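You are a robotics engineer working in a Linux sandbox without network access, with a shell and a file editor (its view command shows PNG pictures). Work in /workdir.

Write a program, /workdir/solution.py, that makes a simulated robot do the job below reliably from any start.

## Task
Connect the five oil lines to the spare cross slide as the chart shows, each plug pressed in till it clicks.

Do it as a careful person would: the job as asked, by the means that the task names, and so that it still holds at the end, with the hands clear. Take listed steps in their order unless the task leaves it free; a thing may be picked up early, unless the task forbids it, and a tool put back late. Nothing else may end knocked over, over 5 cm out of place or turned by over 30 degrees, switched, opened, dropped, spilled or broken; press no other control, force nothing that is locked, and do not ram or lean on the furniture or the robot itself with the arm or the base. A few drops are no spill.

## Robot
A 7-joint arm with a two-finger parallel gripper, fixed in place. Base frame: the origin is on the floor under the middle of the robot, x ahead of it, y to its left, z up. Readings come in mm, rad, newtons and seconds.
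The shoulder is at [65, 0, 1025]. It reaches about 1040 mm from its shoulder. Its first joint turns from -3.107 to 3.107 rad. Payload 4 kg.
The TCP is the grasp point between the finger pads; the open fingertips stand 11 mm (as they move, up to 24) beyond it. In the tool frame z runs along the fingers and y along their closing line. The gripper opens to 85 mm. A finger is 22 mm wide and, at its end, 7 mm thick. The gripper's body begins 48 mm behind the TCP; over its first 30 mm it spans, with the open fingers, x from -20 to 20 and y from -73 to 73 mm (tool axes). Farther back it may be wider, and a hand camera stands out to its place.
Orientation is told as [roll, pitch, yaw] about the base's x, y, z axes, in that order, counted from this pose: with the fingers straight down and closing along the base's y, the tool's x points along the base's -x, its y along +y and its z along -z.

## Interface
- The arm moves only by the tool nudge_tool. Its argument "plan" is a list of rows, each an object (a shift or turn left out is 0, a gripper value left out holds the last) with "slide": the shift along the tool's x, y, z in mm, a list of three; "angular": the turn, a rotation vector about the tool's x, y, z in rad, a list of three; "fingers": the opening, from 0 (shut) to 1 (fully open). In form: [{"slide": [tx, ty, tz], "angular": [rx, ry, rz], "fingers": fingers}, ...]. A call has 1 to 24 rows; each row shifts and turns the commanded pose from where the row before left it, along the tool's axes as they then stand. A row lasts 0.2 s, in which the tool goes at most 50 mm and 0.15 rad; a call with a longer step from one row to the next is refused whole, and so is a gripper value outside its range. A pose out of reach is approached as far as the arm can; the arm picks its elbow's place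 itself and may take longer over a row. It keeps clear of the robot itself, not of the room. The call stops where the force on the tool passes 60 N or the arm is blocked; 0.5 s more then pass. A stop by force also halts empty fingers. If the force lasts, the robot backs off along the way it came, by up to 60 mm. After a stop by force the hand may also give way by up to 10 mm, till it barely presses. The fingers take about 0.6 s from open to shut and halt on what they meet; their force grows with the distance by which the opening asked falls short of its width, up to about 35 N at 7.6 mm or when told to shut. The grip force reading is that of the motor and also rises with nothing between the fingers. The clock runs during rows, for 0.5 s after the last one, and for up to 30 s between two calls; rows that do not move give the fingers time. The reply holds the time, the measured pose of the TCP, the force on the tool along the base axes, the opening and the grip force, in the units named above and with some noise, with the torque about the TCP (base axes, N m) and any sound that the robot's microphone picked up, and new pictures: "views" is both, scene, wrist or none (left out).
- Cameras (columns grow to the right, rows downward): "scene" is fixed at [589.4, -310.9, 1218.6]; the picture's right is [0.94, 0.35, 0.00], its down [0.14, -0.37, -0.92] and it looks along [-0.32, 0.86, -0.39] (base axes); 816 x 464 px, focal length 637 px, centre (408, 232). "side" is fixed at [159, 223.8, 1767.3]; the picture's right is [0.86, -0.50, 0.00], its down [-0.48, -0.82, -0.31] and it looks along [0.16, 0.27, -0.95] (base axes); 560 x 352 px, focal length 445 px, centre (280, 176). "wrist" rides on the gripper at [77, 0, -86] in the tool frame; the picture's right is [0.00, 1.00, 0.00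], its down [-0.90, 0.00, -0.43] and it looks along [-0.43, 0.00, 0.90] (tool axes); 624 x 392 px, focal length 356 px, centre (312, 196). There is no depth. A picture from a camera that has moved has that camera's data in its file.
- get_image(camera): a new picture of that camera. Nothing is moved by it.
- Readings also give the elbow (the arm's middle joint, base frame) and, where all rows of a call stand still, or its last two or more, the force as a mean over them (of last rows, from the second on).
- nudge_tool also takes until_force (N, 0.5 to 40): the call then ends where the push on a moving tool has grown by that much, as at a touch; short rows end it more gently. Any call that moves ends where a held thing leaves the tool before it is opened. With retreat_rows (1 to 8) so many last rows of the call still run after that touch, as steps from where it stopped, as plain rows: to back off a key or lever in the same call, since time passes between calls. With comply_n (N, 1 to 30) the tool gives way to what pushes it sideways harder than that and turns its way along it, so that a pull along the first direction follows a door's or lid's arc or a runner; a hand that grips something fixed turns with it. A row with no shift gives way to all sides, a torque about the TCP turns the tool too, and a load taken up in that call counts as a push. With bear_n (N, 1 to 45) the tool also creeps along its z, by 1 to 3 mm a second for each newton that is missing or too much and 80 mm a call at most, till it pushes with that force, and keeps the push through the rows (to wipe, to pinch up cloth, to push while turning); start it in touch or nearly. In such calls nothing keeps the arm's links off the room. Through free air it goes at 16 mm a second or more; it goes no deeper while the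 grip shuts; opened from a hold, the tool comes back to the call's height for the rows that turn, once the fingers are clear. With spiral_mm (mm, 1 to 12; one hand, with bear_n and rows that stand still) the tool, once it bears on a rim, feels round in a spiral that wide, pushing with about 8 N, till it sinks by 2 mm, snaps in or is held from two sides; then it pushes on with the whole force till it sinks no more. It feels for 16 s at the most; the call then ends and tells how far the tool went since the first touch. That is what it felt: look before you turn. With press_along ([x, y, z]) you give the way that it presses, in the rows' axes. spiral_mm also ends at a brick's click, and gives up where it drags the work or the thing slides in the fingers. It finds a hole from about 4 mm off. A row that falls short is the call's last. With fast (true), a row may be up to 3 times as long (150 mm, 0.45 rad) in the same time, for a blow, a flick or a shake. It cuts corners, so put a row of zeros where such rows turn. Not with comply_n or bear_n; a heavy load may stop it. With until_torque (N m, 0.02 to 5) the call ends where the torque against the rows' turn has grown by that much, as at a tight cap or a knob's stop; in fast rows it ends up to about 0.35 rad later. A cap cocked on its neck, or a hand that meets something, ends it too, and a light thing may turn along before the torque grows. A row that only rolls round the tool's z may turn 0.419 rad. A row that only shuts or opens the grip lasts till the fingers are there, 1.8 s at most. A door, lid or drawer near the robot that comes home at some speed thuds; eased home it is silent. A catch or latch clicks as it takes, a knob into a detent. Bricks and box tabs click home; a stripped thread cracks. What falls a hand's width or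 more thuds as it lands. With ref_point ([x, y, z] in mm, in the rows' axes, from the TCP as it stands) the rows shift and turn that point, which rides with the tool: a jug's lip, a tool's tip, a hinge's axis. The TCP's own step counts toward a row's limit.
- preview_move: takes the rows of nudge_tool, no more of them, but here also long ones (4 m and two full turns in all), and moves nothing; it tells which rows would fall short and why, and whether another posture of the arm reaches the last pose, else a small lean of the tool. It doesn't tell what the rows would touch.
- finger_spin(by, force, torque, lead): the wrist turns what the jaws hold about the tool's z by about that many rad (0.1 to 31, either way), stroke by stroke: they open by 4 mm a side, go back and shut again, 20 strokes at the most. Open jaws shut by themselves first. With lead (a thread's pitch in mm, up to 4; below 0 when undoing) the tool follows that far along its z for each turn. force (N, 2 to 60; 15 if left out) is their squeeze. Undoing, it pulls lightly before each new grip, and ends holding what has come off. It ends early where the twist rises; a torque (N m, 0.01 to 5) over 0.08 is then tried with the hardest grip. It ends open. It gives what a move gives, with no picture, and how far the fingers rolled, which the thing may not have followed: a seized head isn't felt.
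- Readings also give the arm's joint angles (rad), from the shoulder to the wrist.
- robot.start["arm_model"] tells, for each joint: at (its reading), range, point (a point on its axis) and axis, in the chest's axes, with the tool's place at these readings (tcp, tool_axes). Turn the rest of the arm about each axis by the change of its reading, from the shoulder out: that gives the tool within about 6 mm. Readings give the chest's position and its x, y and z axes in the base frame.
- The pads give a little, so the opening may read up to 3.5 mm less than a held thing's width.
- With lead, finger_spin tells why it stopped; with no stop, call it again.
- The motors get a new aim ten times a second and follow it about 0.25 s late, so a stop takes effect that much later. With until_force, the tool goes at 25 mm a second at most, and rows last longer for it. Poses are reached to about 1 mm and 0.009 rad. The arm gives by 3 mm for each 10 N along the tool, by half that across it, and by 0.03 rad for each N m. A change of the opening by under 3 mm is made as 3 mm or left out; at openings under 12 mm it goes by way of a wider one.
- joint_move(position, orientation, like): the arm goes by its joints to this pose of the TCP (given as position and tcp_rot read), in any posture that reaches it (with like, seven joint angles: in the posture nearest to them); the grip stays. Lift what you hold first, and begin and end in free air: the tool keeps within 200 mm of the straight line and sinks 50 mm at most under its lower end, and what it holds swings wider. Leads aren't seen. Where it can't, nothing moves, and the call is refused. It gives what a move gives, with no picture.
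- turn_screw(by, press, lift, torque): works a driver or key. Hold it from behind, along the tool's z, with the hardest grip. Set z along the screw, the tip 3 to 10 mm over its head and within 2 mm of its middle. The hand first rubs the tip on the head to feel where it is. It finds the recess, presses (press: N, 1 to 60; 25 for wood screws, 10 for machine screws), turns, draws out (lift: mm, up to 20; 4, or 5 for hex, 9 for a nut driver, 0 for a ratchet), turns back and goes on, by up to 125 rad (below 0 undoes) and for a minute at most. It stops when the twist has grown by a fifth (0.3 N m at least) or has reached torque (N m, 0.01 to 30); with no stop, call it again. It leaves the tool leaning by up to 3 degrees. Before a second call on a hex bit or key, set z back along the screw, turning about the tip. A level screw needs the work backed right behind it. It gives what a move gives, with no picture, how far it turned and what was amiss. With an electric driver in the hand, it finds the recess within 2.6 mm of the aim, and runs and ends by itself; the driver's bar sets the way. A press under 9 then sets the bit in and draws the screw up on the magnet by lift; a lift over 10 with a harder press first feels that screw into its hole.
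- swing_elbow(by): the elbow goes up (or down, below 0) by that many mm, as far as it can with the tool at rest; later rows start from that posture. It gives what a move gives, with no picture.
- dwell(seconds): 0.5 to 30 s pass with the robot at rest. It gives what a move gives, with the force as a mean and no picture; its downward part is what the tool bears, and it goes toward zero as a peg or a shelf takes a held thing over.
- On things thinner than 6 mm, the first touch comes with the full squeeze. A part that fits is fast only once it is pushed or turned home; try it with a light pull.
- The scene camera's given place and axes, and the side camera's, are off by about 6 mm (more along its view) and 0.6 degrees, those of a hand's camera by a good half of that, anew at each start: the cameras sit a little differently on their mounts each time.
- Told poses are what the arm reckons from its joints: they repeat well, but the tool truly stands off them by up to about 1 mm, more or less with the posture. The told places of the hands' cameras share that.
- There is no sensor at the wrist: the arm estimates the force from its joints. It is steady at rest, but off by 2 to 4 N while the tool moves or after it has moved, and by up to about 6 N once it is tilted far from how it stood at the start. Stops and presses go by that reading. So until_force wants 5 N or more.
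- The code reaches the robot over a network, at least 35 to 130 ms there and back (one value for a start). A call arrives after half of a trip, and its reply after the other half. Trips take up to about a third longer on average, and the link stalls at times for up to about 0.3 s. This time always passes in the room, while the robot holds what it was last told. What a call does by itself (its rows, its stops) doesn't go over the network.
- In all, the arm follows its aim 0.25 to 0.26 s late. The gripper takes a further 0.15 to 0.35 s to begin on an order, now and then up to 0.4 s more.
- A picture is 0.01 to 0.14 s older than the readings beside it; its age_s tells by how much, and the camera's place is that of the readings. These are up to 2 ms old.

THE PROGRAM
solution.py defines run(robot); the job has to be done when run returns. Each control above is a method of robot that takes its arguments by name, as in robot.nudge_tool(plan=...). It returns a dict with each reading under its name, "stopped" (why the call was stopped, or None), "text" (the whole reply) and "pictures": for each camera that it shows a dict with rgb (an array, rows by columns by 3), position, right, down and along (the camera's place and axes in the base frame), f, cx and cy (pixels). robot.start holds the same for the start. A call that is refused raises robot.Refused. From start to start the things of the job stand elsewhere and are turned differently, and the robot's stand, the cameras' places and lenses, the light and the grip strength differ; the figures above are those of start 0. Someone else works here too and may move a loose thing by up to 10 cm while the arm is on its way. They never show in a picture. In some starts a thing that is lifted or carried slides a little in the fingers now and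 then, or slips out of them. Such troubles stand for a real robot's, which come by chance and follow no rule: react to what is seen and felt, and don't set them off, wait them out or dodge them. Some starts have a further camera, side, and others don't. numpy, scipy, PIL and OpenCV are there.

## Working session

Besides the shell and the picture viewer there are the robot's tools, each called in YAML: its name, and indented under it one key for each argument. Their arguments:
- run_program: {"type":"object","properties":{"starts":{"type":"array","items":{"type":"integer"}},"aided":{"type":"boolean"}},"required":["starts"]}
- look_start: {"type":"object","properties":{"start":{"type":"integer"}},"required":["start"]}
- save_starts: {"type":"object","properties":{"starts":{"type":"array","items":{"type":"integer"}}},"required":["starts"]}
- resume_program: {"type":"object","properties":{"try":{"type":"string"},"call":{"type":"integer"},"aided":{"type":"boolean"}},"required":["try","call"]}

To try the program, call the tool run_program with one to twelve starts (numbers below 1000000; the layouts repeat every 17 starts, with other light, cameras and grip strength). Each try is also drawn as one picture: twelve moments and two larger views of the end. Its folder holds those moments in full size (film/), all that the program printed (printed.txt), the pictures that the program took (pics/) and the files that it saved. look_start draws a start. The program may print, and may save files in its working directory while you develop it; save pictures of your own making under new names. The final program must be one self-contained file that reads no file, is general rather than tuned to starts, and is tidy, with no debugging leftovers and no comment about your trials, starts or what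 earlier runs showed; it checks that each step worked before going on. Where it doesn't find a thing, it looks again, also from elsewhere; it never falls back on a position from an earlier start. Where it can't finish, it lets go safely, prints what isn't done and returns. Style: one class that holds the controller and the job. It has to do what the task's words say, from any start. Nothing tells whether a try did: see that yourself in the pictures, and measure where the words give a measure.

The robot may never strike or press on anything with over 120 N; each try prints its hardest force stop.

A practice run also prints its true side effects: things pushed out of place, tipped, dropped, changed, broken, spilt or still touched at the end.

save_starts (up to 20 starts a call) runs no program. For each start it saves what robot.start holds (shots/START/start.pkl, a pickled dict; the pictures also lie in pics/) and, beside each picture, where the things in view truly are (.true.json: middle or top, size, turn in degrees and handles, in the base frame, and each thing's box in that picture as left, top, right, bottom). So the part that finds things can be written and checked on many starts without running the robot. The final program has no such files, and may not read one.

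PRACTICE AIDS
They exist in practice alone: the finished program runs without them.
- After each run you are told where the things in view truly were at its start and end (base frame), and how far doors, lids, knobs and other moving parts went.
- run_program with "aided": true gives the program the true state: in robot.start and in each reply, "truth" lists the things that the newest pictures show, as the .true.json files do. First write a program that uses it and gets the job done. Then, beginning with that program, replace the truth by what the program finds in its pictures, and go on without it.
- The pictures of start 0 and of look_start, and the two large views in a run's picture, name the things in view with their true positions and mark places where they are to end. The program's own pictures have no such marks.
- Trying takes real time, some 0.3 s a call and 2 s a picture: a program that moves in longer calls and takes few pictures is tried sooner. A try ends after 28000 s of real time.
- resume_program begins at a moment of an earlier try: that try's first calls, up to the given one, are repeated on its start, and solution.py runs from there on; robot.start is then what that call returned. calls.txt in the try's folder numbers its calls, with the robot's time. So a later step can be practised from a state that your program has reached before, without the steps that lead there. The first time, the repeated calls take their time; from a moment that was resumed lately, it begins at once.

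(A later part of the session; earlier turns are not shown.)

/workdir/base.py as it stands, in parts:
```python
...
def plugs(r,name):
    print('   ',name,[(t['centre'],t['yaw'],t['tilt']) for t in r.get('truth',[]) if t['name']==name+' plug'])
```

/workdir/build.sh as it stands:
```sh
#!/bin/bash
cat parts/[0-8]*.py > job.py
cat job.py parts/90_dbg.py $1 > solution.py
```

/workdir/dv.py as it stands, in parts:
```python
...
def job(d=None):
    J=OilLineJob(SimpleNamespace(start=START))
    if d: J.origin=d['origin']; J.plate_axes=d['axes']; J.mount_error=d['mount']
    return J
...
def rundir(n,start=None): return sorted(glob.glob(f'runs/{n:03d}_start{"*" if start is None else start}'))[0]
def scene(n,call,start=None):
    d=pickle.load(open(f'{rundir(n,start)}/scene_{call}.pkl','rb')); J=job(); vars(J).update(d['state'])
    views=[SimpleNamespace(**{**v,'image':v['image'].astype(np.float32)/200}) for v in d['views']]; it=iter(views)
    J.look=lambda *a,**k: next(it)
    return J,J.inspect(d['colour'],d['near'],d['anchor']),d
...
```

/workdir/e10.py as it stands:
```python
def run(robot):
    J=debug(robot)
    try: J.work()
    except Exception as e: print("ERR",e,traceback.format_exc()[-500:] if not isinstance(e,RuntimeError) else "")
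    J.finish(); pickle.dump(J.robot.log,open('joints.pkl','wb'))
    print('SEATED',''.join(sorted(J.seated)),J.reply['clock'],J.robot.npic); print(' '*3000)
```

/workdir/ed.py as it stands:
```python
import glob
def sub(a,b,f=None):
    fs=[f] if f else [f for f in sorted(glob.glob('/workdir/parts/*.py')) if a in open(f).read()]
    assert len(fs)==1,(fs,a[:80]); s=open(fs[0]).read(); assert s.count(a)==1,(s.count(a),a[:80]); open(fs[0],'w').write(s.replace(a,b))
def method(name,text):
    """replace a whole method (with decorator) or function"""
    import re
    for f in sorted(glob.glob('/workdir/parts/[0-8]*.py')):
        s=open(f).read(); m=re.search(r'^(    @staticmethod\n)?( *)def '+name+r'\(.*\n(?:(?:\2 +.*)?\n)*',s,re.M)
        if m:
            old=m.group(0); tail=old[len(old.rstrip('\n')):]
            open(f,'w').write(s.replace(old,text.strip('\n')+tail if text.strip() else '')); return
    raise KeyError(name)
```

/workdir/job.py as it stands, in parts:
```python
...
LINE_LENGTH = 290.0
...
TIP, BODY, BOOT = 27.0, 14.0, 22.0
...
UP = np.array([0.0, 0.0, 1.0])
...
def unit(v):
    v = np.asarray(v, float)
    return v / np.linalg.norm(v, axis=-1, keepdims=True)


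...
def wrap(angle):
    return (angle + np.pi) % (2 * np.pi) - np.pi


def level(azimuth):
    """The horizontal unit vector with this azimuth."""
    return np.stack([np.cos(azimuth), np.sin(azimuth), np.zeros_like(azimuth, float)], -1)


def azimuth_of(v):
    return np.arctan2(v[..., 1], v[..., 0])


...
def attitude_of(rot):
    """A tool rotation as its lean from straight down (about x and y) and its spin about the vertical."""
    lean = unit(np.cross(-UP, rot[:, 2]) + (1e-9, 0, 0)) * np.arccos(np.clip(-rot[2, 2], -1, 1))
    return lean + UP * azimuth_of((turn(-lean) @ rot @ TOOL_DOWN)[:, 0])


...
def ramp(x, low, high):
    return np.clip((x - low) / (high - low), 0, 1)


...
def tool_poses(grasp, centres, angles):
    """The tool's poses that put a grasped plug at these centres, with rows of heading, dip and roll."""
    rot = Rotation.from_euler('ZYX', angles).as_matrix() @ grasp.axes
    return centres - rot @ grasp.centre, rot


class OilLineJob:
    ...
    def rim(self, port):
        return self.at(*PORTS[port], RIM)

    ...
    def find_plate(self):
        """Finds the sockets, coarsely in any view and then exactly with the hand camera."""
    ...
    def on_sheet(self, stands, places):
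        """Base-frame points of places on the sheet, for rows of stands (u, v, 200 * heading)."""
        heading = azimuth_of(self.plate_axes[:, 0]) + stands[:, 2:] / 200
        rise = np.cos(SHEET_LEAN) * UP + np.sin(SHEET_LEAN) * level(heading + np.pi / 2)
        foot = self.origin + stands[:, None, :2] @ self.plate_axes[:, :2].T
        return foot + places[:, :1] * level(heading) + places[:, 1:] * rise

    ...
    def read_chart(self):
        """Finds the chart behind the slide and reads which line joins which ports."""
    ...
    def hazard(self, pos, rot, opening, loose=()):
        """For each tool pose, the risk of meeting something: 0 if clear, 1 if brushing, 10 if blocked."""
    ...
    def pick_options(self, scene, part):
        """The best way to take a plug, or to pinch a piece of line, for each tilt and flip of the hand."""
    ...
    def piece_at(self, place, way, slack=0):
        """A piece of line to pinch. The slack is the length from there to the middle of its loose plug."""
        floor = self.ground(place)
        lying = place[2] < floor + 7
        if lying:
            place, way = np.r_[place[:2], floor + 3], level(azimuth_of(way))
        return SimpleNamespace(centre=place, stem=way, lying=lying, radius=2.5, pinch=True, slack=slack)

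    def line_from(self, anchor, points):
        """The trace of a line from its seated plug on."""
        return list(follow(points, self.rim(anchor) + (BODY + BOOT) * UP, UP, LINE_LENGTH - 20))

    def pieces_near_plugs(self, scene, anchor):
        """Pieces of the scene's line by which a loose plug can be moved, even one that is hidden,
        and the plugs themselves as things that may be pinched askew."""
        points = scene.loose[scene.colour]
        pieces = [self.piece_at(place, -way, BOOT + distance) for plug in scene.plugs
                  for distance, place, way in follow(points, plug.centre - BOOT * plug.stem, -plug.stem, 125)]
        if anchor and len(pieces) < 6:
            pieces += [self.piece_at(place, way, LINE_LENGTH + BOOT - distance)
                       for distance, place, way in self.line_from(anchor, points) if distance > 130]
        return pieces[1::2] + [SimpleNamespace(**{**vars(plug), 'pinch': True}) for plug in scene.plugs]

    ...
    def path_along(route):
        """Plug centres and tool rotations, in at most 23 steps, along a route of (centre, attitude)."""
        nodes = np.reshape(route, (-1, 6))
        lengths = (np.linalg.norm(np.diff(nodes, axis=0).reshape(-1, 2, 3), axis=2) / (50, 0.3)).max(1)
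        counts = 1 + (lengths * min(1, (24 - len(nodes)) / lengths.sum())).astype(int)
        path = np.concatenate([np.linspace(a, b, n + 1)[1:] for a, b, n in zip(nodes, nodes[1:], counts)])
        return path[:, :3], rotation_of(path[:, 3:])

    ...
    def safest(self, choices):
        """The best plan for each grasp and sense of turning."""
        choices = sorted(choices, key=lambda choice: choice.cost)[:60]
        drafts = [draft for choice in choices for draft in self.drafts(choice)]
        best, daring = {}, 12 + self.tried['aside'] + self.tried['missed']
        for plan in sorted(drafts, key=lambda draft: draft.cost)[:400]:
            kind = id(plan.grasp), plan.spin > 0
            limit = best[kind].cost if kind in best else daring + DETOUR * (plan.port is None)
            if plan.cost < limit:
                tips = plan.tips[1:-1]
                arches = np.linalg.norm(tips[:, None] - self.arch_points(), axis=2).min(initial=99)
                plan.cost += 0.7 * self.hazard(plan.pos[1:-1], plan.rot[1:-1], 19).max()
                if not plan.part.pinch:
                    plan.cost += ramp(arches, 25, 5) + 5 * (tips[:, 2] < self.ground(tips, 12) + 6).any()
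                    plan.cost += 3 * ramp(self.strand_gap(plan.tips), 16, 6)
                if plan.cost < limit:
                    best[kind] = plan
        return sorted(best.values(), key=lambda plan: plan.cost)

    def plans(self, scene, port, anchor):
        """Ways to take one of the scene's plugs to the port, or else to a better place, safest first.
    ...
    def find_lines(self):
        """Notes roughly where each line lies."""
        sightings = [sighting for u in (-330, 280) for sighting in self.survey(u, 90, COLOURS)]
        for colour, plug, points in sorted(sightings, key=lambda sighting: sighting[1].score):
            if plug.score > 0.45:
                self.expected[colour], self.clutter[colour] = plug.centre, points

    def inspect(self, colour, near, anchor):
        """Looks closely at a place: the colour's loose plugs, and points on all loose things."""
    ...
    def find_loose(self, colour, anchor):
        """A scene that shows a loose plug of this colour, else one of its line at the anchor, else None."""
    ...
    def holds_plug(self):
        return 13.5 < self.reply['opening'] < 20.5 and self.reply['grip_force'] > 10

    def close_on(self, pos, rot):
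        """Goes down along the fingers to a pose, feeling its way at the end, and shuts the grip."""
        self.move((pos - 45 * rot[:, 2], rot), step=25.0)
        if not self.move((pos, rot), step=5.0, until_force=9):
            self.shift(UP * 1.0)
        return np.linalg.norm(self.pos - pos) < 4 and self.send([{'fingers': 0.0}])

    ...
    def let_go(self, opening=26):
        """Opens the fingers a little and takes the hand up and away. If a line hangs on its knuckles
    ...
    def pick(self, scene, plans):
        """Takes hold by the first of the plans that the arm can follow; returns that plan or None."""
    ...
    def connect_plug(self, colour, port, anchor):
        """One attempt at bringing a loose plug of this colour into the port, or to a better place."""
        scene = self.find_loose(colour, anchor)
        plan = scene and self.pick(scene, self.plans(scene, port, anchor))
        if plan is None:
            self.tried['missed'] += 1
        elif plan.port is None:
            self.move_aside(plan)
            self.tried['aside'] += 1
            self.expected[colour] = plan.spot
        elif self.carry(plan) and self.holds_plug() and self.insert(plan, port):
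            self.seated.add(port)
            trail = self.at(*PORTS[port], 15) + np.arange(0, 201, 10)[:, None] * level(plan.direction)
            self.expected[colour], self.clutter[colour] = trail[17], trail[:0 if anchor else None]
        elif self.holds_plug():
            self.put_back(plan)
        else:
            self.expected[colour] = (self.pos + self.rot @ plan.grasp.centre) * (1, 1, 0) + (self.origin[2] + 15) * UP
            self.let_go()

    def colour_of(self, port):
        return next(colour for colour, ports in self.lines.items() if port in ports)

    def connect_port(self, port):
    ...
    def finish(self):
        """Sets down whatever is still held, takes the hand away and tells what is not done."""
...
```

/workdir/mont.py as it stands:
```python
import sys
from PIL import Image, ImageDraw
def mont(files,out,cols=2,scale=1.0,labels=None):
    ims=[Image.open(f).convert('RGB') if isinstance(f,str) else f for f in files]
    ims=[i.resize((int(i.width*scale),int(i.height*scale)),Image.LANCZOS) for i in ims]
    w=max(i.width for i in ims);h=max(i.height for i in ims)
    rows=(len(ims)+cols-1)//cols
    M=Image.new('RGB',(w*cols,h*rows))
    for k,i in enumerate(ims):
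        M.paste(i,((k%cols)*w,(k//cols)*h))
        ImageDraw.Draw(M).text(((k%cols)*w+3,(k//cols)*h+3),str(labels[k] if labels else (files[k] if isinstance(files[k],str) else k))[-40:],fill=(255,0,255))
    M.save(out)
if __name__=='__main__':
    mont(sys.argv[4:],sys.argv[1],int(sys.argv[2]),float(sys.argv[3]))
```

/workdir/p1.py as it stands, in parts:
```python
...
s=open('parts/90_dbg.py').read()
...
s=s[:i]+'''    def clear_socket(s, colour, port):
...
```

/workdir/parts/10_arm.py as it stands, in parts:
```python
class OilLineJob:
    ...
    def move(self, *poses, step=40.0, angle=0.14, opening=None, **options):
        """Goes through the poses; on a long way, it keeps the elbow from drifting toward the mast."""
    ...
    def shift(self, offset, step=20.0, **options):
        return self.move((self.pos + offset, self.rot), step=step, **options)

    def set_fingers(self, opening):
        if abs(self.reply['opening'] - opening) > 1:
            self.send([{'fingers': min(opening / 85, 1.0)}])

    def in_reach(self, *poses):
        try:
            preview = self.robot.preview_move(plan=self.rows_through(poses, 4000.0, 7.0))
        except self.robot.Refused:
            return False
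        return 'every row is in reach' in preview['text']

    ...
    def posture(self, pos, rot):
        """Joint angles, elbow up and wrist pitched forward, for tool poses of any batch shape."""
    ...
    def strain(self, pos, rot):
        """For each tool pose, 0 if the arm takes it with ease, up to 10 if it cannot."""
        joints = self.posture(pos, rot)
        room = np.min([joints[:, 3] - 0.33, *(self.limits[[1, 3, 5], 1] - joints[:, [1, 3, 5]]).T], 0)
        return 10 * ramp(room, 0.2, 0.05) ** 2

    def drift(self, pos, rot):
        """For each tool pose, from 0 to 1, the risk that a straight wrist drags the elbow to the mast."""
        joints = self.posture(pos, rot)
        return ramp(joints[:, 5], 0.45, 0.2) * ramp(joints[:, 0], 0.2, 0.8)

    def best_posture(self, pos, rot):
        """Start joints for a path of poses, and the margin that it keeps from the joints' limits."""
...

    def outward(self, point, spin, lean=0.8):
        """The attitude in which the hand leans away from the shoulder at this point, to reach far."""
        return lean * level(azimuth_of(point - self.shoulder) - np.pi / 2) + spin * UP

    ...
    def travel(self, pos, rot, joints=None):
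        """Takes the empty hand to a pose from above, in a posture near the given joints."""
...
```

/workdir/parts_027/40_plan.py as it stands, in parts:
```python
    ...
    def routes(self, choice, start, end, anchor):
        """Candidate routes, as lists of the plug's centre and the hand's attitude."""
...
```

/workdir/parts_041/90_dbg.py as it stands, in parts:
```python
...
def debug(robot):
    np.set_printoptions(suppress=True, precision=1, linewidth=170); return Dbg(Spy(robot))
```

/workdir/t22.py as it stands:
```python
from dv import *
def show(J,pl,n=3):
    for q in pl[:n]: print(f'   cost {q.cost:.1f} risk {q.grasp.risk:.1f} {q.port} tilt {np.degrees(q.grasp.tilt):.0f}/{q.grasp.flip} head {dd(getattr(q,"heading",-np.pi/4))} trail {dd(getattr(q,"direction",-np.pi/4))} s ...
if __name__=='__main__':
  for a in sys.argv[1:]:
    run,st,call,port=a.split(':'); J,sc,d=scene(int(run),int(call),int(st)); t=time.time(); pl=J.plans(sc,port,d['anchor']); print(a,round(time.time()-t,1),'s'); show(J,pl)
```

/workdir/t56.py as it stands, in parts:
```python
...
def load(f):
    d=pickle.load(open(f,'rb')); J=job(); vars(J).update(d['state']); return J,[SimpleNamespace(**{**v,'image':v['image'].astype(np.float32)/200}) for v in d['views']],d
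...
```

```bash
cd /workdir && cat > t77.py <<'E'
from dv import *
from t22 import show
run,st,call,port=sys.argv[1].split(':'); J,sc,d=scene(int(run),int(call),int(st)); anchor=d['anchor']
pl=J.plans(sc,port,anchor); show(J,pl,4); q=pl[0]
print(q.joints); P=J.posture(q.pos,q.rot); 
if q.joints[5]<0: P[:,5]*=-1; P[:,[4,6]]=wrap(P[:,[4,6]]+np.pi)
print(np.c_[P,q.pos].round(1)[:, [0,1,3,4,5,6,7,8,9]])
for r in pickle.load(open(rundir(int(run),int(st))+'/joints.pkl','rb')):
    if int(call)+5<r[0]<int(call)+16: print(r[0],r[1],r[2],np.round(r[3],1),np.round(r[4]))
E
python t77.py 41:167:691:B; grep -c SHORT runs/04*/printed.txt runs/03[3-5]*/printed.txt >/dev/null; grep -h "nudge_tool.*SHORT" runs/03[3-9]*/printed.txt runs/04*/printed.txt | wc -l;  grep "nudge_tool.*SHORT" runs/03[3-9]*/printed.txt runs/04*/printed.txt | sed 's/runs.//; s/.printed.txt:.*! / /; s/nudge_tool *//; s/  */ /g' | awk '{k=$1 int($2/20); if(!(k in s)){s[k]=1; print}}' | cut -c1-140
```

```text
   cost 8.1 risk 0.7 B tilt 45/-1 head -105 trail -180 spin 171 top 332
   cost 8.5 risk 0.7 B tilt 55/-1 head -105 trail -180 spin 171 top 335
   cost 9.4 risk 0.7 B tilt 35/1 head -165 trail -165 spin 110 top 382
   cost 10.1 risk 0.7 B tilt 45/-1 head -150 trail -165 spin 125 top 340
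[ 0.26  0.96  0.    1.71 -2.3   0.4  -0.49]
[[   0.3    0.9    1.7   -2.2    0.4   -0.6  699.8  263.7  802.2]
 [   0.3    0.7    1.8   -2.1    0.2   -0.2  679.1  258.3  870.4]
 [   0.3    0.5    1.8   -1.7    0.1   -0.   658.4  251.8  937.6]
 [   0.4    0.4    1.8   -0.3    0.1   -0.9  638.2  244.  1004.4]
 [   0.4    0.3    1.8    0.2    0.3   -0.8  618.8  235.1 1071.4]
 [   0.5    0.1    2.     0.1    0.3   -0.4  546.4  249.7 1068.6]
 [   0.6    0.     2.1    0.     0.2   -0.1  474.5  264.4 1065.8]
 [   0.8   -0.     2.1    0.1    0.3   -0.1  395.4  343.2 1066.5]
 [   1.     0.     2.1    0.1    0.3   -0.1  316.6  422.2 1066.5]
 [   1.2    0.1    2.    -0.     0.2    0.   238.1  501.7 1065.7]
 [   1.3    0.3    1.8   -0.     0.3    0.3  247.6  584.4 1067.9]
 [   1.3    0.4    1.5   -0.1    0.4    0.5  257.1  667.2 1070.2]
 [   1.3    0.6    1.2   -0.1    0.5    0.8  266.6  750.3 1072.6]
 [   1.3    0.7    1.3    0.     0.4    0.6  266.3  750.  1007.9]
 [   1.3    0.8    1.3    0.3    0.3    0.4  266.   749.6  943.2]
 [   1.3    0.7    1.5    0.7    0.2   -0.2  317.1  692.   911.1]
 [   1.2    0.8    1.6    1.2    0.3   -0.9  368.3  634.8  878.6]
 [   1.2    0.8    1.7    1.5    0.3   -1.5  394.1  601.7  865.5]
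 [   1.2    0.8    1.7    1.6    0.4   -2.   420.3  569.1  852.4]
 [   1.2    0.8    1.8    1.7    0.4   -2.2  437.8  546.6  841. ]]
697 nudge_tool 3 [ 0.   0.9 -0.3  1.8 -2.6  0.3 -0.1] [676. 244. 798.]
698 nudge_tool 9 [ 0.1  1.  -0.3  1.7 -2.6  0.3 -0.1] [700. 264. 767.]
699 nudge_tool 1 [ 0.1  1.  -0.3  1.7 -2.6  0.3 -0.1] [700. 264. 767.]
700 nudge_tool 16 [ 0.1  0.5 -0.3  1.8 -2.1 -0.1  0.6] [651. 249. 959.]
701 nudge_tool 16 [-0.6  0.2 -1.3  2.  -2.2 -0.4  2.1] [ 511.  258. 1067.]
702 nudge_tool 16 [-0.1  0.3 -1.4  2.  -2.2 -0.4  2.3] [ 290.  448. 1066.]
703 nudge_tool 16 [ 0.8  1.  -1.5  1.2 -1.6 -1.   3.1] [ 266.  742. 1072.]
704 nudge_tool 16 [ 0.8  1.1 -1.6  1.2 -1.5 -1.1  3.1] [ 265.  743. 1072.]
705 nudge_tool 16 [ 0.7  1.1 -1.5  1.3 -1.5 -1.1  3.1] [ 281.  725. 1062.]
706 nudge_tool 16 [ 0.7  1.2 -1.5  1.4 -1.4 -1.   2.9] [281. 724. 983.]
28
033_start105 377 SHORT [393.3, 607.9, 1132.3] [0.3, -1.6, 0.1] [ 0.5 1. -1.8 1.2 -1.5 -1.4 3.1]
033_start106 675 SHORT [320.5, 344.8, 1086.6] [-0.6, -0.3, -0.2] [ 1.7 1.1 2.4 1.8 1.9 -2. -3.1]
033_start106 680 SHORT [315.3, 335.2, 1106.7] [-1.6, -1.1, -0.8] [ 1.7 1.1 2.4 1.8 1.9 -2.1 -3.1]
033_start82 1061 SHORT [331.1, 440.8, 830.5] [-2.3, 2.9, -2.0] [ 1.2 1.4 -0.6 2. 2. 2. -3.1]
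034_start127 423 SHORT [463.4, 226.3, 967.5] [1.7, 0.5, -1.9] [ 1.9 0.7 1.6 2.3 -1.2 0.3 0.9]
034_start131 801 SHORT [331.7, 443.1, 830.8] [0.1, 1.0, -0.2] [ 1.2 1.4 -0.6 2. 2. 2. -3.1]
035_start138 149 SHORT [428.9, 318.3, 907.0] [0.1, 0.5, 0.7] [ 1.9 0.9 1.5 2.1 -1.1 0.6 -3.1]
035_start145 512 SHORT [259.0, 340.0, 1079.2] [-0.1, -2.1, -0.6] [ 1.9 1.1 2.4 1.9 2. -2. -1.1]
035_start148 863 SHORT [336.2, 443.8, 805.6] [3.6, 1.2, 1.8] [ 1.2 1.4 -0.5 2. 2.1 2.1 -3.1]
035_start150 229 SHORT [506.3, 415.5, 854.6] [21.7, 2.7, -18.4] [ 0.9 0.7 0.1 1.4 -0. 0.8 0.5]
035_start150 241 SHORT [520.5, 376.2, 880.5] [3.7, 0.9, -3.9] [ 1. 0.7 0.2 1.4 0.3 0.9 -0.3]
035_start150 486 SHORT [268.3, 743.5, 1072.5] [0.2, 0.4, -0.3] [ 0.8 1. -1.5 1.2 -1.6 -1.1 3.1]
041_start156 212 SHORT [399.6, 602.8, 1127.3] [1.9, -0.4, 0.2] [ 0.5 1. -1.8 1.3 -1.5 -1.4 3.1]
041_start158 563 SHORT [273.1, 341.0, 1104.0] [2.5, -0.3, -1.8] [ 1.9 1. 2.4 1.8 -1.1 2.1 0.5]
041_start160 595 SHORT [621.0, 249.0, 1029.7] [-3.0, -0.8, 0.7] [-0.2 1.3 -2. 1.4 -1.5 -1.7 3.1]
041_start167 703 SHORT [265.5, 742.0, 1072.5] [1.7, 0.0, 1.5] [ 0.8 1. -1.5 1.2 -1.6 -1. 3.1]
041_start167 1193 SHORT [337.5, 443.3, 805.4] [-0.3, 1.2, 0.8] [ 1.2 1.4 -0.5 2. 2.1 2.1 -3.1]
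041_start168 564 SHORT [228.0, 404.2, 1079.4] [0.4, -1.1, 0.1] [-0.8 -0.2 -1.7 1.8 2.7 -1. -2.1]
```

```bash
cd /workdir && cat > t78.py <<'E'
from dv import *
import re
out=[]
for D in sorted(glob.glob('runs/041_*'))[int(sys.argv[1])::2]:
    st=int(D.split('start')[1]); t=open(D+'/printed.txt').read(); L=pickle.load(open(D+'/joints.pkl','rb'))
    for b in re.split(r'(?=# \d+ )',t):
        m=re.match(r'# \d+ t=\d+ (\w+)->(\w)',b); s=re.findall(r'(\d+) saw',b); p=re.search(r'(\d+) pick ok #0 cost (\S+) risk \S+ tilt',b)
        if not(m and s and p): continue
        d=pickle.load(open(f'{D}/scene_{s[-1]}.pkl','rb'))
        if d['anchor']: continue
        J,sc,d=scene(41,int(s[-1]),st); pl=J.plans(sc,m[2],None); q=pl[0]
        R=[r for r in L if int(p[1])<r[0]<int(p[1])+14 and 'carry' in r[7]]
        out.append((st,m[2],float(p[2]),[(x.cost,J.posture(np.r_[[x.grasp.pos],x.pos],np.r_[[x.grasp.rot],x.rot]),x.joints) for x in pl],np.array([r[3] for r in R]),'SHORT' in ''.join(l for l in b.split('\n') if 'nudge' in l)))
pickle.dump(out,open(f'tmp/o{sys.argv[1]}.pkl','wb'))
E
python t78.py 0 & python t78.py 1; wait; cat > t79.py <<'E'
from dv import *
for st,port,c,pl,R,short in sorted(pickle.load(open('tmp/o0.pkl','rb'))+pickle.load(open('tmp/o1.pkl','rb')),key=lambda x:-np.abs(x[4][:,2]).max()):
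    def met(P): return (abs(wrap(np.diff(P[:,4])))*ramp(np.minimum(P[1:,5],P[:-1,5]),0.45,0.2)).sum()
    P=pl[0][1]; print(st,port,c,round(pl[0][0],1),'minpitch',P[:,5].min().round(2),'roll',met(P).round(1),'| swivel',np.abs(R[:,2]).max().round(1),'flip'*int(np.sign(R[-1,5])!=np.sign(pl[0][2][5])),'SHORT'*short,' alt',[(round(float(x[0]-pl[0][0]),1),round(float(met(x[1])),1)) for x in pl[1:3]])
E
python t79.py | cut -c1-110
```

```text
158 B 5.8 5.8 minpitch 0.39 roll 0.4 | swivel 2.4  SHORT  alt [(0.7, 3.0), (0.8, 3.4)]
166 D 5.3 5.4 minpitch 0.74 roll 0.0 | swivel 2.0    alt [(0.5, 0.0), (1.2, 0.0)]
160 B 8.3 8.3 minpitch 0.21 roll 2.5 | swivel 2.0 flip SHORT  alt [(1.1, 2.6), (1.2, 1.5)]
156 D 8.1 8.1 minpitch 0.07 roll 2.5 | swivel 1.8 flip SHORT  alt [(0.2, 2.7), (0.4, 2.2)]
168 B 7.8 7.8 minpitch 0.12 roll 3.5 | swivel 1.7 flip SHORT  alt [(0.7, 5.6), (1.1, 2.0)]
160 E 4.5 4.5 minpitch 0.33 roll 0.8 | swivel 1.6    alt [(1.0, 0.8), (1.7, 0.1)]
161 D 3.8 3.8 minpitch 0.52 roll 0.0 | swivel 1.5    alt [(0.8, 0.1), (0.9, 0.0)]
167 B 8.1 8.1 minpitch 0.13 roll 3.9 | swivel 1.5 flip SHORT  alt [(0.4, 3.3), (1.3, 2.2)]
153 E 5.0 5.0 minpitch 0.07 roll 4.7 | swivel 1.4    alt [(0.1, 2.1), (0.4, 2.6)]
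168 E 4.4 4.4 minpitch 0.16 roll 1.9 | swivel 1.3 flip   alt [(0.4, 1.9), (0.6, 1.4)]
154 A 5.3 5.3 minpitch 0.29 roll 1.9 | swivel 1.3 flip   alt [(1.1, 1.4), (1.7, 1.1)]
156 A 5.9 5.9 minpitch 0.28 roll 2.2 | swivel 1.3 flip   alt [(0.4, 3.6), (0.6, 5.9)]
164 A 5.0 5.0 minpitch 0.21 roll 3.8 | swivel 1.3    alt [(0.2, 3.9), (1.2, 3.6)]
164 D 5.5 5.5 minpitch 0.35 roll 0.7 | swivel 1.3    alt [(0.3, 0.4), (0.4, 0.0)]
158 B 8.4 8.4 minpitch 0.31 roll 1.2 | swivel 1.2    alt [(0.2, 0.9), (0.3, 0.7)]
166 A 6.0 6.0 minpitch 0.07 roll 4.8 | swivel 1.2    alt [(0.4, 4.4), (0.5, 4.3)]
158 D 4.8 4.8 minpitch 0.45 roll 0.0 | swivel 1.2    alt [(0.5, 0.1), (1.3, 0.3)]
168 D 5.1 5.1 minpitch 0.44 roll 0.0 | swivel 1.2    alt [(0.1, 0.4), (0.1, 0.2)]
163 A 4.3 4.3 minpitch 0.16 roll 3.0 | swivel 1.2    alt [(0.1, 4.9), (0.7, 4.1)]
153 D 8.2 8.3 minpitch 0.26 roll 1.7 | swivel 1.2    alt [(0.2, 1.5), (0.4, 0.8)]
167 E 4.4 4.4 minpitch 0.18 roll 3.2 | swivel 1.1    alt [(0.7, 2.5), (1.2, 3.0)]
164 E 3.5 3.5 minpitch 0.28 roll 1.0 | swivel 1.1    alt [(0.1, 1.1), (0.1, 0.5)]
153 E 5.7 5.8 minpitch 0.79 roll 0.0 | swivel 1.1    alt [(0.1, 0.0), (0.2, 0.0)]
166 5 5.5 5.5 minpitch 0.53 roll 0.0 | swivel 1.1    alt [(0.3, 0.0), (0.6, 0.0)]
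169 B 6.3 6.3 minpitch 0.44 roll 0.0 | swivel 1.1 flip   alt [(0.3, 0.0), (0.6, 0.0)]
156 5 6.1 6.1 minpitch 0.48 roll 0.0 | swivel 1.1    alt [(0.3, 0.0), (0.7, 0.0)]
163 E 4.6 4.6 minpitch 0.19 roll 2.2 | swivel 1.1    alt [(0.1, 1.9), (0.2, 0.4)]
167 A 5.5 5.5 minpitch 0.24 roll 2.0 | swivel 1.1 flip   alt [(0.4, 2.6), (0.6, 2.8)]
161 A 8.3 8.3 minpitch 0.25 roll 1.5 | swivel 1.0 flip   alt [(0.5, 0.2), (0.7, 0.0)]
154 5 6.6 6.6 minpitch 0.56 roll 0.0 | swivel 1.0    alt [(0.4, 0.0), (0.6, 0.0)]
161 B 9.0 9.0 minpitch 0.38 roll 0.4 | swivel 1.0 flip   alt [(0.3, 0.0), (0.3, 0.0)]
169 5 7.8 7.6 minpitch 0.61 roll 0.0 | swivel 0.9    alt [(0.1, 0.0), (0.3, 0.0)]
164 B 7.1 7.1 minpitch 0.41 roll 0.1 | swivel 0.9    alt [(0.3, 0.1), (0.8, 0.5)]
169 E 2.9 2.9 minpitch 0.48 roll 0.0 | swivel 0.9    alt [(0.1, 0.0), (0.2, 0.0)]
163 5 6.4 6.4 minpitch 0.39 roll 0.3 | swivel 0.9 flip   alt [(0.4, 0.0), (0.6, 0.0)]
154 E 3.1 3.0 minpitch 0.29 roll 1.0 | swivel 0.9    alt [(0.1, 1.0), (0.3, 0.3)]
169 A 5.6 5.6 minpitch 0.45 roll 0.0 | swivel 0.9    alt [(0.3, 0.7), (0.6, 0.0)]
160 A 7.5 7.5 minpitch 0.45 roll 0.0 | swivel 0.9    alt [(0.2, 1.3), (0.4, 0.1)]
168 A 7.1 7.2 minpitch 0.36 roll 0.7 | swivel 0.9 flip   alt [(0.3, 0.2), (0.5, 0.0)]
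169 D 4.9 4.9 minpitch 0.79 roll 0.0 | swivel 0.9    alt [(0.1, 0.0), (0.1, 0.0)]
166 E 4.1 4.0 minpitch 0.13 roll 2.6 | swivel 0.9 flip   alt [(0.3, 1.9), (0.7, 1.6)]
161 E 4.2 4.5 minpitch 0.07 roll 4.0 | swivel 0.9    alt [(0.8, 0.1), (0.9, 3.1)]
156 D 5.7 5.7 minpitch 0.38 roll 0.2 | swivel 0.8    alt [(0.2, 0.2), (0.9, 0.1)]
156 B 7.3 7.3 minpitch 0.39 roll 0.3 | swivel 0.8 flip   alt [(0.8, 0.0), (0.8, 0.0)]
167 5 5.9 5.9 minpitch 0.4 roll 0.3 | swivel 0.8 flip   alt [(0.1, 0.0), (0.6, 0.0)]
167 D 7.4 7.4 minpitch 0.13 roll 1.1 | swivel 0.8    alt [(0.1, 1.3), (0.3, 3.0)]
168 5 7.6 7.6 minpitch 0.39 roll 0.0 | swivel 0.8    alt [(0.2, 0.7), (0.6, 0.0)]
160 B 8.1 7.6 minpitch 0.74 roll 0.0 | swivel 0.7    alt [(0.5, 0.0), (0.7, 0.3)]
153 5 8.4 8.4 minpitch 0.81 roll 0.0 | swivel 0.7    alt [(1.4, 0.0), (2.8, 0.7)]
163 B 6.0 6.1 minpitch 0.36 roll 0.8 | swivel 0.7    alt [(0.2, 0.7), (1.1, 0.7)]
163 D 8.6 8.6 minpitch 0.14 roll 3.2 | swivel 0.7 flip   alt [(0.2, 3.0), (0.7, 3.1)]
154 D 5.9 5.9 minpitch 0.3 roll 0.4 | swivel 0.7    alt [(0.1, 0.4), (0.1, 0.0)]
167 B 9.5 9.1 minpitch 1.15 roll 0.0 | swivel 0.7 flip   alt [(0.7, 0.1), (0.9, 0.2)]
160 5 7.2 7.2 minpitch 0.54 roll 0.0 | swivel 0.6    alt [(0.1, 2.5), (0.4, 0.2)]
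168 B 7.3 7.3 minpitch 0.47 roll 0.0 | swivel 0.6    alt [(0.2, 0.4), (0.2, 0.0)]
153 B 11.9 11.9 minpitch 0.42 roll 0.0 | swivel 0.5    alt []
164 5 7.8 7.7 minpitch 0.48 roll 0.0 | swivel 0.5    alt [(0.4, 1.9), (0.4, 0.4)]
158 A 7.6 7.5 minpitch 0.52 roll 0.0 | swivel 0.5    alt [(0.1, 0.1), (0.1, 0.7)]
161 5 6.0 6.2 minpitch 0.49 roll 0.0 | swivel 0.5    alt [(0.3, 0.0), (0.5, 1.7)]
153 A 5.1 5.1 minpitch 0.11 roll 3.3 | swivel 0.4 flip   alt [(0.2, 3.4), (0.3, 3.0)]
156 E 6.9 7.5 minpitch 0.02 roll 5.1 | swivel 0.4    alt [(0.0, 5.1), (0.2, 5.1)]
154 B 5.6 5.4 minpitch 1.15 roll 0.0 | swivel 0.3    alt [(1.0, 0.0), (1.5, 0.0)]
166 B 9.4 9.4 minpitch 0.05 roll 2.9 | swivel 0.2 flip   alt [(1.2, 0.1), (1.6, 2.8)]
163 B 5.1 4.9 minpitch 0.36 roll 0.6 | swivel 0.0    alt [(0.8, 0.7), (1.5, 0.3)]
```

```bash
cd /workdir && cat > t79.py <<'E'
from dv import *
J=job()
def margins(P,j0,thr):
    j=P.copy(); f=j0[5]<0; j[:,[4,6]]=np.unwrap(wrap(P[:,[4,6]]+np.pi*f),axis=0)
    b=P[:,5]>thr; b[0]=True; k=j[b][:,[4,6]]; sh=np.unwrap(k[:,0],period=np.pi)-k[:,0]; k2=k+sh[:,None]*(1,-1)
    return round(3.1-abs(j[:,[4,6]]).max(),1),round(3.1-abs(k2).max(),1)
for st,port,c,pl,R,short in sorted(pickle.load(open('tmp/o0.pkl','rb'))+pickle.load(open('tmp/o1.pkl','rb')),key=lambda x:margins(x[3][0][1],x[3][0][2],.3)[1])[:22]:
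    P=pl[0][1]; print(st,port,c,'minp',P[:,5].min().round(2),*[margins(P,pl[0][2],t)[1] for t in (0,.2,.3,.4)],'| swivel',np.abs(R[:,2]).max().round(1),(3.1-abs(R[:,[4,6]]).max()).round(1),'flip'*int(np.sign(R[-1,5])!=np.sign(pl[0][2][5])),'SHORT'*short)
E
python t79.py | cut -c1-110
```

```text
156 E 6.9 minp 0.02 -2.3 -3.4 -3.4 -3.4 | swivel 0.4 1.0  
168 B 7.8 minp 0.12 -2.8 -2.8 -2.8 -0.4 | swivel 1.7 0.0 flip SHORT
163 A 4.3 minp 0.16 0.5 -2.6 -2.6 -0.5 | swivel 1.2 0.2  
161 E 4.2 minp 0.07 0.3 -2.6 -2.6 -2.6 | swivel 0.9 0.5  
167 E 4.4 minp 0.18 0.6 -2.5 -2.5 -0.6 | swivel 1.1 0.7  
160 B 8.3 minp 0.21 0.5 0.5 -1.9 -1.9 | swivel 2.0 0.0 flip SHORT
156 D 8.1 minp 0.07 0.6 -1.8 -1.8 -1.8 | swivel 1.8 0.0 flip SHORT
164 A 5.0 minp 0.21 0.4 0.4 -1.3 -1.1 | swivel 1.3 0.9  
167 B 8.1 minp 0.13 0.8 -0.8 -0.8 -1.4 | swivel 1.5 0.0 flip SHORT
153 D 8.2 minp 0.26 0.3 0.3 -0.7 -0.7 | swivel 1.2 1.2  
153 A 5.1 minp 0.11 0.6 -0.5 -0.5 0.6 | swivel 0.4 0.3 flip 
156 A 5.9 minp 0.28 0.4 0.4 -0.4 -1.4 | swivel 1.3 1.0 flip 
153 E 5.0 minp 0.07 0.4 -0.4 -0.3 -0.3 | swivel 1.4 0.5  
163 E 4.6 minp 0.19 0.5 -0.3 -0.3 -0.1 | swivel 1.1 1.4  
166 A 6.0 minp 0.07 0.2 -0.7 -0.3 -0.3 | swivel 1.2 1.1  
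168 E 4.4 minp 0.16 0.6 0.6 -0.3 -0.1 | swivel 1.3 0.4 flip 
166 E 4.1 minp 0.13 -0.8 -0.2 -0.2 -0.0 | swivel 0.9 0.5 flip 
166 B 9.4 minp 0.05 -0.2 -0.1 -0.1 -0.1 | swivel 0.2 1.0 flip 
163 D 8.6 minp 0.14 -0.1 0.1 0.1 0.1 | swivel 0.7 0.3 flip 
158 B 8.4 minp 0.31 0.1 0.1 0.1 -0.8 | swivel 1.2 1.5  
154 5 6.6 minp 0.56 0.3 0.3 0.3 0.3 | swivel 1.0 1.8  
158 B 5.8 minp 0.39 0.3 0.3 0.3 -0.9 | swivel 2.4 1.9  SHORT
```

```bash
cd /workdir && cat > tmp/e.py <<'E'
from ed import *
sub('''    def outward(self''','''    def flip_risk(self, start, pos, rot):
        """From 0 to 1, the risk on a path that the wrist flips where it nearly straightens and meets a limit."""
        path = np.r_[[start], self.posture(pos, rot)]
        bent = np.r_[True, path[1:, 5] > 0.3]
        roll = np.unwrap(path[bent, 4], period=np.pi)
        spin = np.unwrap(path[:, 4] + path[:, 6])[bent] - roll
        return ramp(abs(np.r_[roll, spin]).max() - self.limits[6, 1], 0, 0.8)

    def outward(self''')
sub('''                plan.cost += 0.7 * self.hazard(plan.pos[1:-1], plan.rot[1:-1], 19).max()
''','''                plan.cost += 0.7 * self.hazard(plan.pos[1:-1], plan.rot[1:-1], 19).max()
                plan.cost += 1.2 * self.flip_risk(plan.joints, plan.pos, plan.rot)
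''')
sub("12 + self.tried['aside'] + self.tried['missed']","12 + self.tried['aside'] + self.tried['missed'] + 5 * self.tried['stuck']")
method('drafts','''
    def overstretch(self, choice, centres, stems):
        """For each step of a path, the vector by which it goes farther than a line held at its anchor allows."""
        if not choice.anchor:
            return np.zeros_like(centres)
        slack = choice.part.slack
        stiff = 25 if slack else 55
        spans = centres - stiff * stems - self.rim(choice.anchor) - 70 * UP
        lengths = np.linalg.norm(spans, axis=1, keepdims=True)
        free = LINE_LENGTH - 55 - stiff - slack + 2 * BOOT * bool(slack)
        return unit(spans) * np.maximum(lengths - max(lengths[0, 0], free), 0)

    def drafts(self, choice):
        """The arm's possible paths for a choice, with costs that leave out the obstacles on the way."""
        grasp = choice.grasp
        start, final = attitude_of(grasp.rot), attitude_of(choice.final)
        spin = wrap(final[2] - start[2])
        for spin in [spin] + [spin - 2 * np.pi * np.sign(spin)] * int(abs(spin) > 2):
            for flaw, route in choice.routes(choice, start, np.array([*final[:2], start[2] + spin])):
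                centres, rot = self.path_along([(choice.part.centre, start), *route])
                stems = rot @ grasp.stem
                excess = self.overstretch(choice, centres, stems)
                centres -= excess * bool(choice.part.slack)
                pos = centres - rot @ grasp.centre
                joints, margin = self.best_posture(np.r_[[grasp.pos], pos], np.r_[[grasp.rot], rot])
                cost = (choice.cost + 3 * ramp(margin, 0.3, -0.2) + 0.15 * abs(spin) + self.strain(pos, rot).max()
                        + self.drift(pos, rot).max() + np.linalg.norm(np.diff(centres, axis=0), axis=1).sum() / 600
                        + flaw + 10 * ramp(np.linalg.norm(excess, axis=1).max(), 0, 50))
                if margin > -0.3:
                    yield SimpleNamespace(**{**vars(choice), 'cost': cost}, spin=spin, pos=pos, rot=rot,
                                          tips=centres + TIP * stems, joints=joints)
''')
sub('''        if anchor and len(pieces) < 6:
            pieces += [self.piece_at(place, way, LINE_LENGTH + BOOT - distance)
                       for distance, place, way in self.line_from(anchor, points) if distance > 130]
''','''        if anchor and (len(pieces) < 6 or self.tried['stuck']):
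            pieces += [self.piece_at(place, way, LINE_LENGTH + BOOT - distance)
                       for distance, place, way in self.line_from(anchor, points)
                       if distance > 130 - 15 * min(self.tried['stuck'], 3)]
''')
sub('''        plan = scene and self.pick(scene, self.plans(scene, port, anchor))
        if plan is None:
''','''        plans = self.plans(scene, port, anchor) if scene else []
        if not plans:
            self.tried['stuck'] += 1
            if anchor:
                scene = self.inspect(colour, self.rim(anchor), anchor)
                plans = self.plans(scene, port, anchor)
        plan = self.pick(scene, plans)
        if plan is None:
''')
E
python tmp/e.py && ./build.sh e10.py && cat > t80.py <<'E'
from dv import *
seen={}
for D in sorted(glob.glob('runs/03[3-5]_*')+glob.glob('runs/041_*')):
    st=int(D.split('start')[1]); f=sorted(glob.glob(D+'/state_*.pkl'))[0]; s=pickle.load(open(f,'rb')); seen[st%17]=s['chart_stand'].round()
for k in sorted(seen): print(k,seen[k])
E
python t80.py; cat e20.py; python t22.py 41:167:691:B 41:168:552:B 41:167:1216:1
```

```text
0 [-15. 240.   4.]
1 [ 36. 289. -35.]
2 [ 41. 237.  66.]
3 [-20. 231.  57.]
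4 [-92. 288.  23.]
5 [ 31. 286. -12.]
6 [ 39. 278. -33.]
7 [-15. 207.  36.]
8 [ 12. 237.  65.]
9 [  0. 299.  22.]
10 [  8. 260. -70.]
11 [-70. 283.  58.]
12 [ 73. 270.  44.]
13 [104. 292.  16.]
14 [ 16. 215.  18.]
15 [ 47. 242. -13.]
16 [-48. 224. -23.]
def resumed(robot, path):
    np.set_printoptions(suppress=True, precision=1, linewidth=170)
    J = OilLineJob.__new__(Dbg); J.robot = Spy(robot); J.clicked = False; J.note(robot.start); J.random = np.random.default_rng(0)
    vars(J).update(pickle.load(open(path, 'rb'))); return J
def run(robot):
    J = resumed(robot, '/workdir/runs/035_start150/state_159.pkl' if robot.start['clock'] < 500 else '/workdir/runs/035_start144/state_701.pkl'); print(J.pos, J.rot)
    J.let_go(); print(J.pos, J.force); robot.get_image(camera='scene')
41:167:691:B 11.0 s
   cost 8.5 risk 0.7 B tilt 55/-1 head -105 trail -180 spin 171 top 335
   cost 9.3 risk 0.7 B tilt 45/-1 head -105 trail -180 spin 171 top 332
   cost 9.7 risk 0.7 B tilt 35/1 head -165 trail -165 spin 110 top 362
41:168:552:B 11.1 s
   cost 8.4 risk 1.4 B tilt 45/-1 head -105 trail 165 spin -161 top 355
   cost 9.1 risk 1.5 B tilt 45/-1 head 15 trail 165 spin -39 top 364
   cost 9.4 risk 1.6 B tilt 55/-1 head 15 trail 165 spin -39 top 369
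41:167:1216:1 7.8 s
```

```bash
cd /workdir && cat > e21.py <<'E'
def run(robot):
    J=debug(robot); J.find_plate(); J.read_chart(); J.find_lines()
    first,second,sg = ('B','1',-1) if J.chart_stand[2]>0 else ('D','4',1)
    J.connect_port(first); colour=J.colour_of(first); J.now=colour,second
    scene=J.find_loose(colour,first); h=azimuth_of(J.plate_axes[:,0])+J.chart_stand[2]/200
    foot=J.on_sheet(J.chart_stand[None],np.array([[sg*150-J.chart_stand[0],0]]))[0,0]
    picks=sorted([k for k in J.pick_options(scene,scene.plugs[0]) if k[1].flip>0 and k[1].tilt>1.0],key=lambda k:k[1].risk)
    for part,g in picks:
        if J.travel(g.pos-100*g.rot[:,2],g.rot) and J.in_reach((g.pos,g.rot)):
            J.set_fingers(g.opening)
            if J.close_on(g.pos,g.rot) and J.holds_plug(): break
    J.shift(70*UP)
    pos,rot=tool_poses(g,foot+70*UP+8*level(h+np.pi/2),[h+np.pi*(sg<0),0,0.5*sg])
    print('tool z',rot[:,2]@J.plate_axes,J.hazard(pos[None],rot[None],26))
    J.move((pos,rot),step=10.,angle=.06,until_force=12); J.let_go(); J.expected[colour]=foot+10*UP
    try: J.connect_port(second)
    except Exception as e: print("ERR",e,traceback.format_exc()[-500:])
    J.finish(); pickle.dump(J.robot.log,open('joints.pkl','wb')); print(' '*3000)
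E
./build.sh e21.py
```

```text
(no output)
```

run_program:
  starts: [160,167,169]
  aided: true

```text
start 160: the program ran to its end; ended at 705 s after 360 calls; force stops 0; side effects: none; picture: runs/042_start160/film.png
truly, at the start (base frame, mm): red oil line middle [596.0, 251.0, 743.0]; red plug middle [655.0, 327.0, 748.0], turned -49.0 degrees; red plug middle [681.0, 297.0, 748.0], turned -49.0 degrees; blue oil line middle [134.0, 448.0, 743.0]; blue plug middle [208.0, 511.0, 748.0], turned -57.0 degrees; blue plug middle [226.0, 477.0, 748.0], turned -63.0 degrees; yellow oil line middle [430.0, 162.0, 743.0]; yellow plug middle [465.0, 252.0, 748.0], turned -33.0 degrees; yellow plug middle [498.0, 230.0, 748.0], turned -33.0 degrees; green oil line middle [-73.0, 608.0, 743.0]; green plug middle [8.0, 661.0, 748.0], turned -69.0 degrees; green plug middle [22.0, 624.0, 748.0], turned -69.0 degrees; white oil line middle [127.0, 535.0, 743.0]; white plug middle [144.0, 630.0, 748.0], turned -22.0 degrees; white plug middle [182.0, 616.0, 748.0], turned -22.0 degrees
truly, at the end (base frame, mm): red oil line middle [344.0, 448.0, 884.0]; red plug middle [383.0, 485.0, 801.0], turned -92.0 degrees; red plug middle [277.0, 407.0, 801.0], turned 135.0 degrees; blue oil line middle [134.0, 448.0, 743.0]; blue plug middle [208.0, 511.0, 748.0], turned -57.0 degrees; blue plug middle [226.0, 477.0, 748.0], turned -63.0 degrees; yellow oil line middle [430.0, 162.0, 743.0]; yellow plug middle [465.0, 252.0, 748.0], turned -33.0 degrees; yellow plug middle [498.0, 230.0, 748.0], turned -33.0 degrees; green oil line middle [-73.0, 608.0, 743.0]; green plug middle [8.0, 661.0, 748.0], turned -69.0 degrees; green plug middle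 [22.0, 624.0, 748.0], turned -69.0 degrees; white oil line middle [133.0, 533.0, 743.0]; white plug middle [146.0, 631.0, 748.0], turned -17.0 degrees; white plug middle [182.0, 615.0, 748.0], turned -16.0 degrees; oil line chart middle [520.0, 594.0, 873.0], turned -35.0 degrees

start 167: the program ran to its end; ended at 334 s after 197 calls; force stops 0; side effects: none; picture: runs/042_start167/film.png
truly, at the start (base frame, mm): red oil line middle [649.0, 199.0, 743.0]; red plug middle [711.0, 273.0, 748.0], turned -52.0 degrees; red plug middle [736.0, 242.0, 748.0], turned -52.0 degrees; blue oil line middle [184.0, 511.0, 743.0]; blue plug middle [240.0, 590.0, 748.0], turned -47.0 degrees; blue plug middle [267.0, 561.0, 748.0], turned -47.0 degrees; yellow oil line middle [528.0, 299.0, 743.0]; yellow plug middle [612.0, 351.0, 748.0], turned -76.0 degrees; yellow plug middle [622.0, 312.0, 748.0], turned -76.0 degrees; green oil line middle [208.0, 756.0, 743.0]; green plug middle [207.0, 854.0, 748.0], turned -12.0 degrees; green plug middle [246.0, 843.0, 748.0], turned -9.0 degrees; white oil line middle [228.0, 672.0, 743.0]; white plug middle [281.0, 754.0, 748.0], turned -43.0 degrees; white plug middle [304.0, 728.0, 748.0], turned -43.0 degrees
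truly, at the end (base frame, mm): red oil line middle [385.0, 554.0, 833.0]; red plug middle [454.0, 556.0, 801.0], turned -105.0 degrees; red plug middle [347.0, 478.0, 801.0], turned 45.0 degrees; blue oil line middle [184.0, 511.0, 743.0]; blue plug middle [240.0, 590.0, 748.0], turned -47.0 degrees; blue plug middle [267.0, 561.0, 748.0], turned -47.0 degrees; yellow oil line middle [528.0, 299.0, 743.0]; yellow plug middle [612.0, 351.0, 748.0], turned -76.0 degrees; yellow plug middle [622.0, 312.0, 748.0], turned -76.0 degrees; green oil line middle [207.0, 756.0, 743.0]; green plug middle [207.0, 854.0, 748.0], turned -12.0 degrees; green plug middle [246.0, 843.0, 748.0], turned -9.0 degrees; white oil line middle [231.0, 673.0, 743.0]; white plug middle [296.0, 747.0, 748.0], turned -48.0 degrees; white plug middle [305.0, 728.0, 748.0], turned -42.0 degrees

start 169: the program ran to its end; ended at 400 s after 211 calls; force stops 0; side effects: none; picture: runs/042_start169/film.png
truly, at the start (base frame, mm): red oil line middle [607.0, 70.0, 743.0]; red plug middle [684.0, 128.0, 748.0], turned -65.0 degrees; red plug middle [701.0, 92.0, 748.0], turned -65.0 degrees; blue oil line middle [251.0, 482.0, 743.0]; blue plug middle [331.0, 534.0, 748.0], turned -66.0 degrees; blue plug middle [346.0, 499.0, 748.0], turned -68.0 degrees; yellow oil line middle [561.0, 135.0, 743.0]; yellow plug middle [583.0, 229.0, 748.0], turned -25.0 degrees; yellow plug middle [619.0, 212.0, 748.0], turned -25.0 degrees; green oil line middle [86.0, 615.0, 743.0]; green plug middle [161.0, 676.0, 748.0], turned -63.0 degrees; green plug middle [180.0, 640.0, 748.0], turned -63.0 degrees; white oil line middle [205.0, 552.0, 753.0]; white plug middle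 [276.0, 613.0, 748.0], turned 132.0 degrees; white plug middle [291.0, 589.0, 748.0], turned 106.0 degrees; oil line chart middle [599.0, 539.0, 873.0], turned -52.0 degrees
truly, at the end (base frame, mm): red oil line middle [607.0, 70.0, 743.0]; red plug middle [684.0, 128.0, 748.0], turned -65.0 degrees; red plug middle [701.0, 92.0, 748.0], turned -65.0 degrees; blue oil line middle [251.0, 482.0, 743.0]; blue plug middle [331.0, 534.0, 748.0], turned -66.0 degrees; blue plug middle [346.0, 499.0, 748.0], turned -68.0 degrees; yellow oil line middle [562.0, 135.0, 743.0]; yellow plug middle [583.0, 229.0, 748.0], turned -25.0 degrees; yellow plug middle [620.0, 213.0, 748.0], turned -24.0 degrees; green oil line middle [509.0, 282.0, 823.0]; green plug middle [424.0, 260.0, 801.0], turned -90.0 degrees; green plug middle [527.0, 341.0, 801.0], turned 79.0 degrees; white oil line middle [205.0, 552.0, 753.0]; white plug middle [276.0, 613.0, 748.0], turned 132.0 degrees; white plug middle [291.0, 589.0, 748.0], turned 106.0 degrees
```

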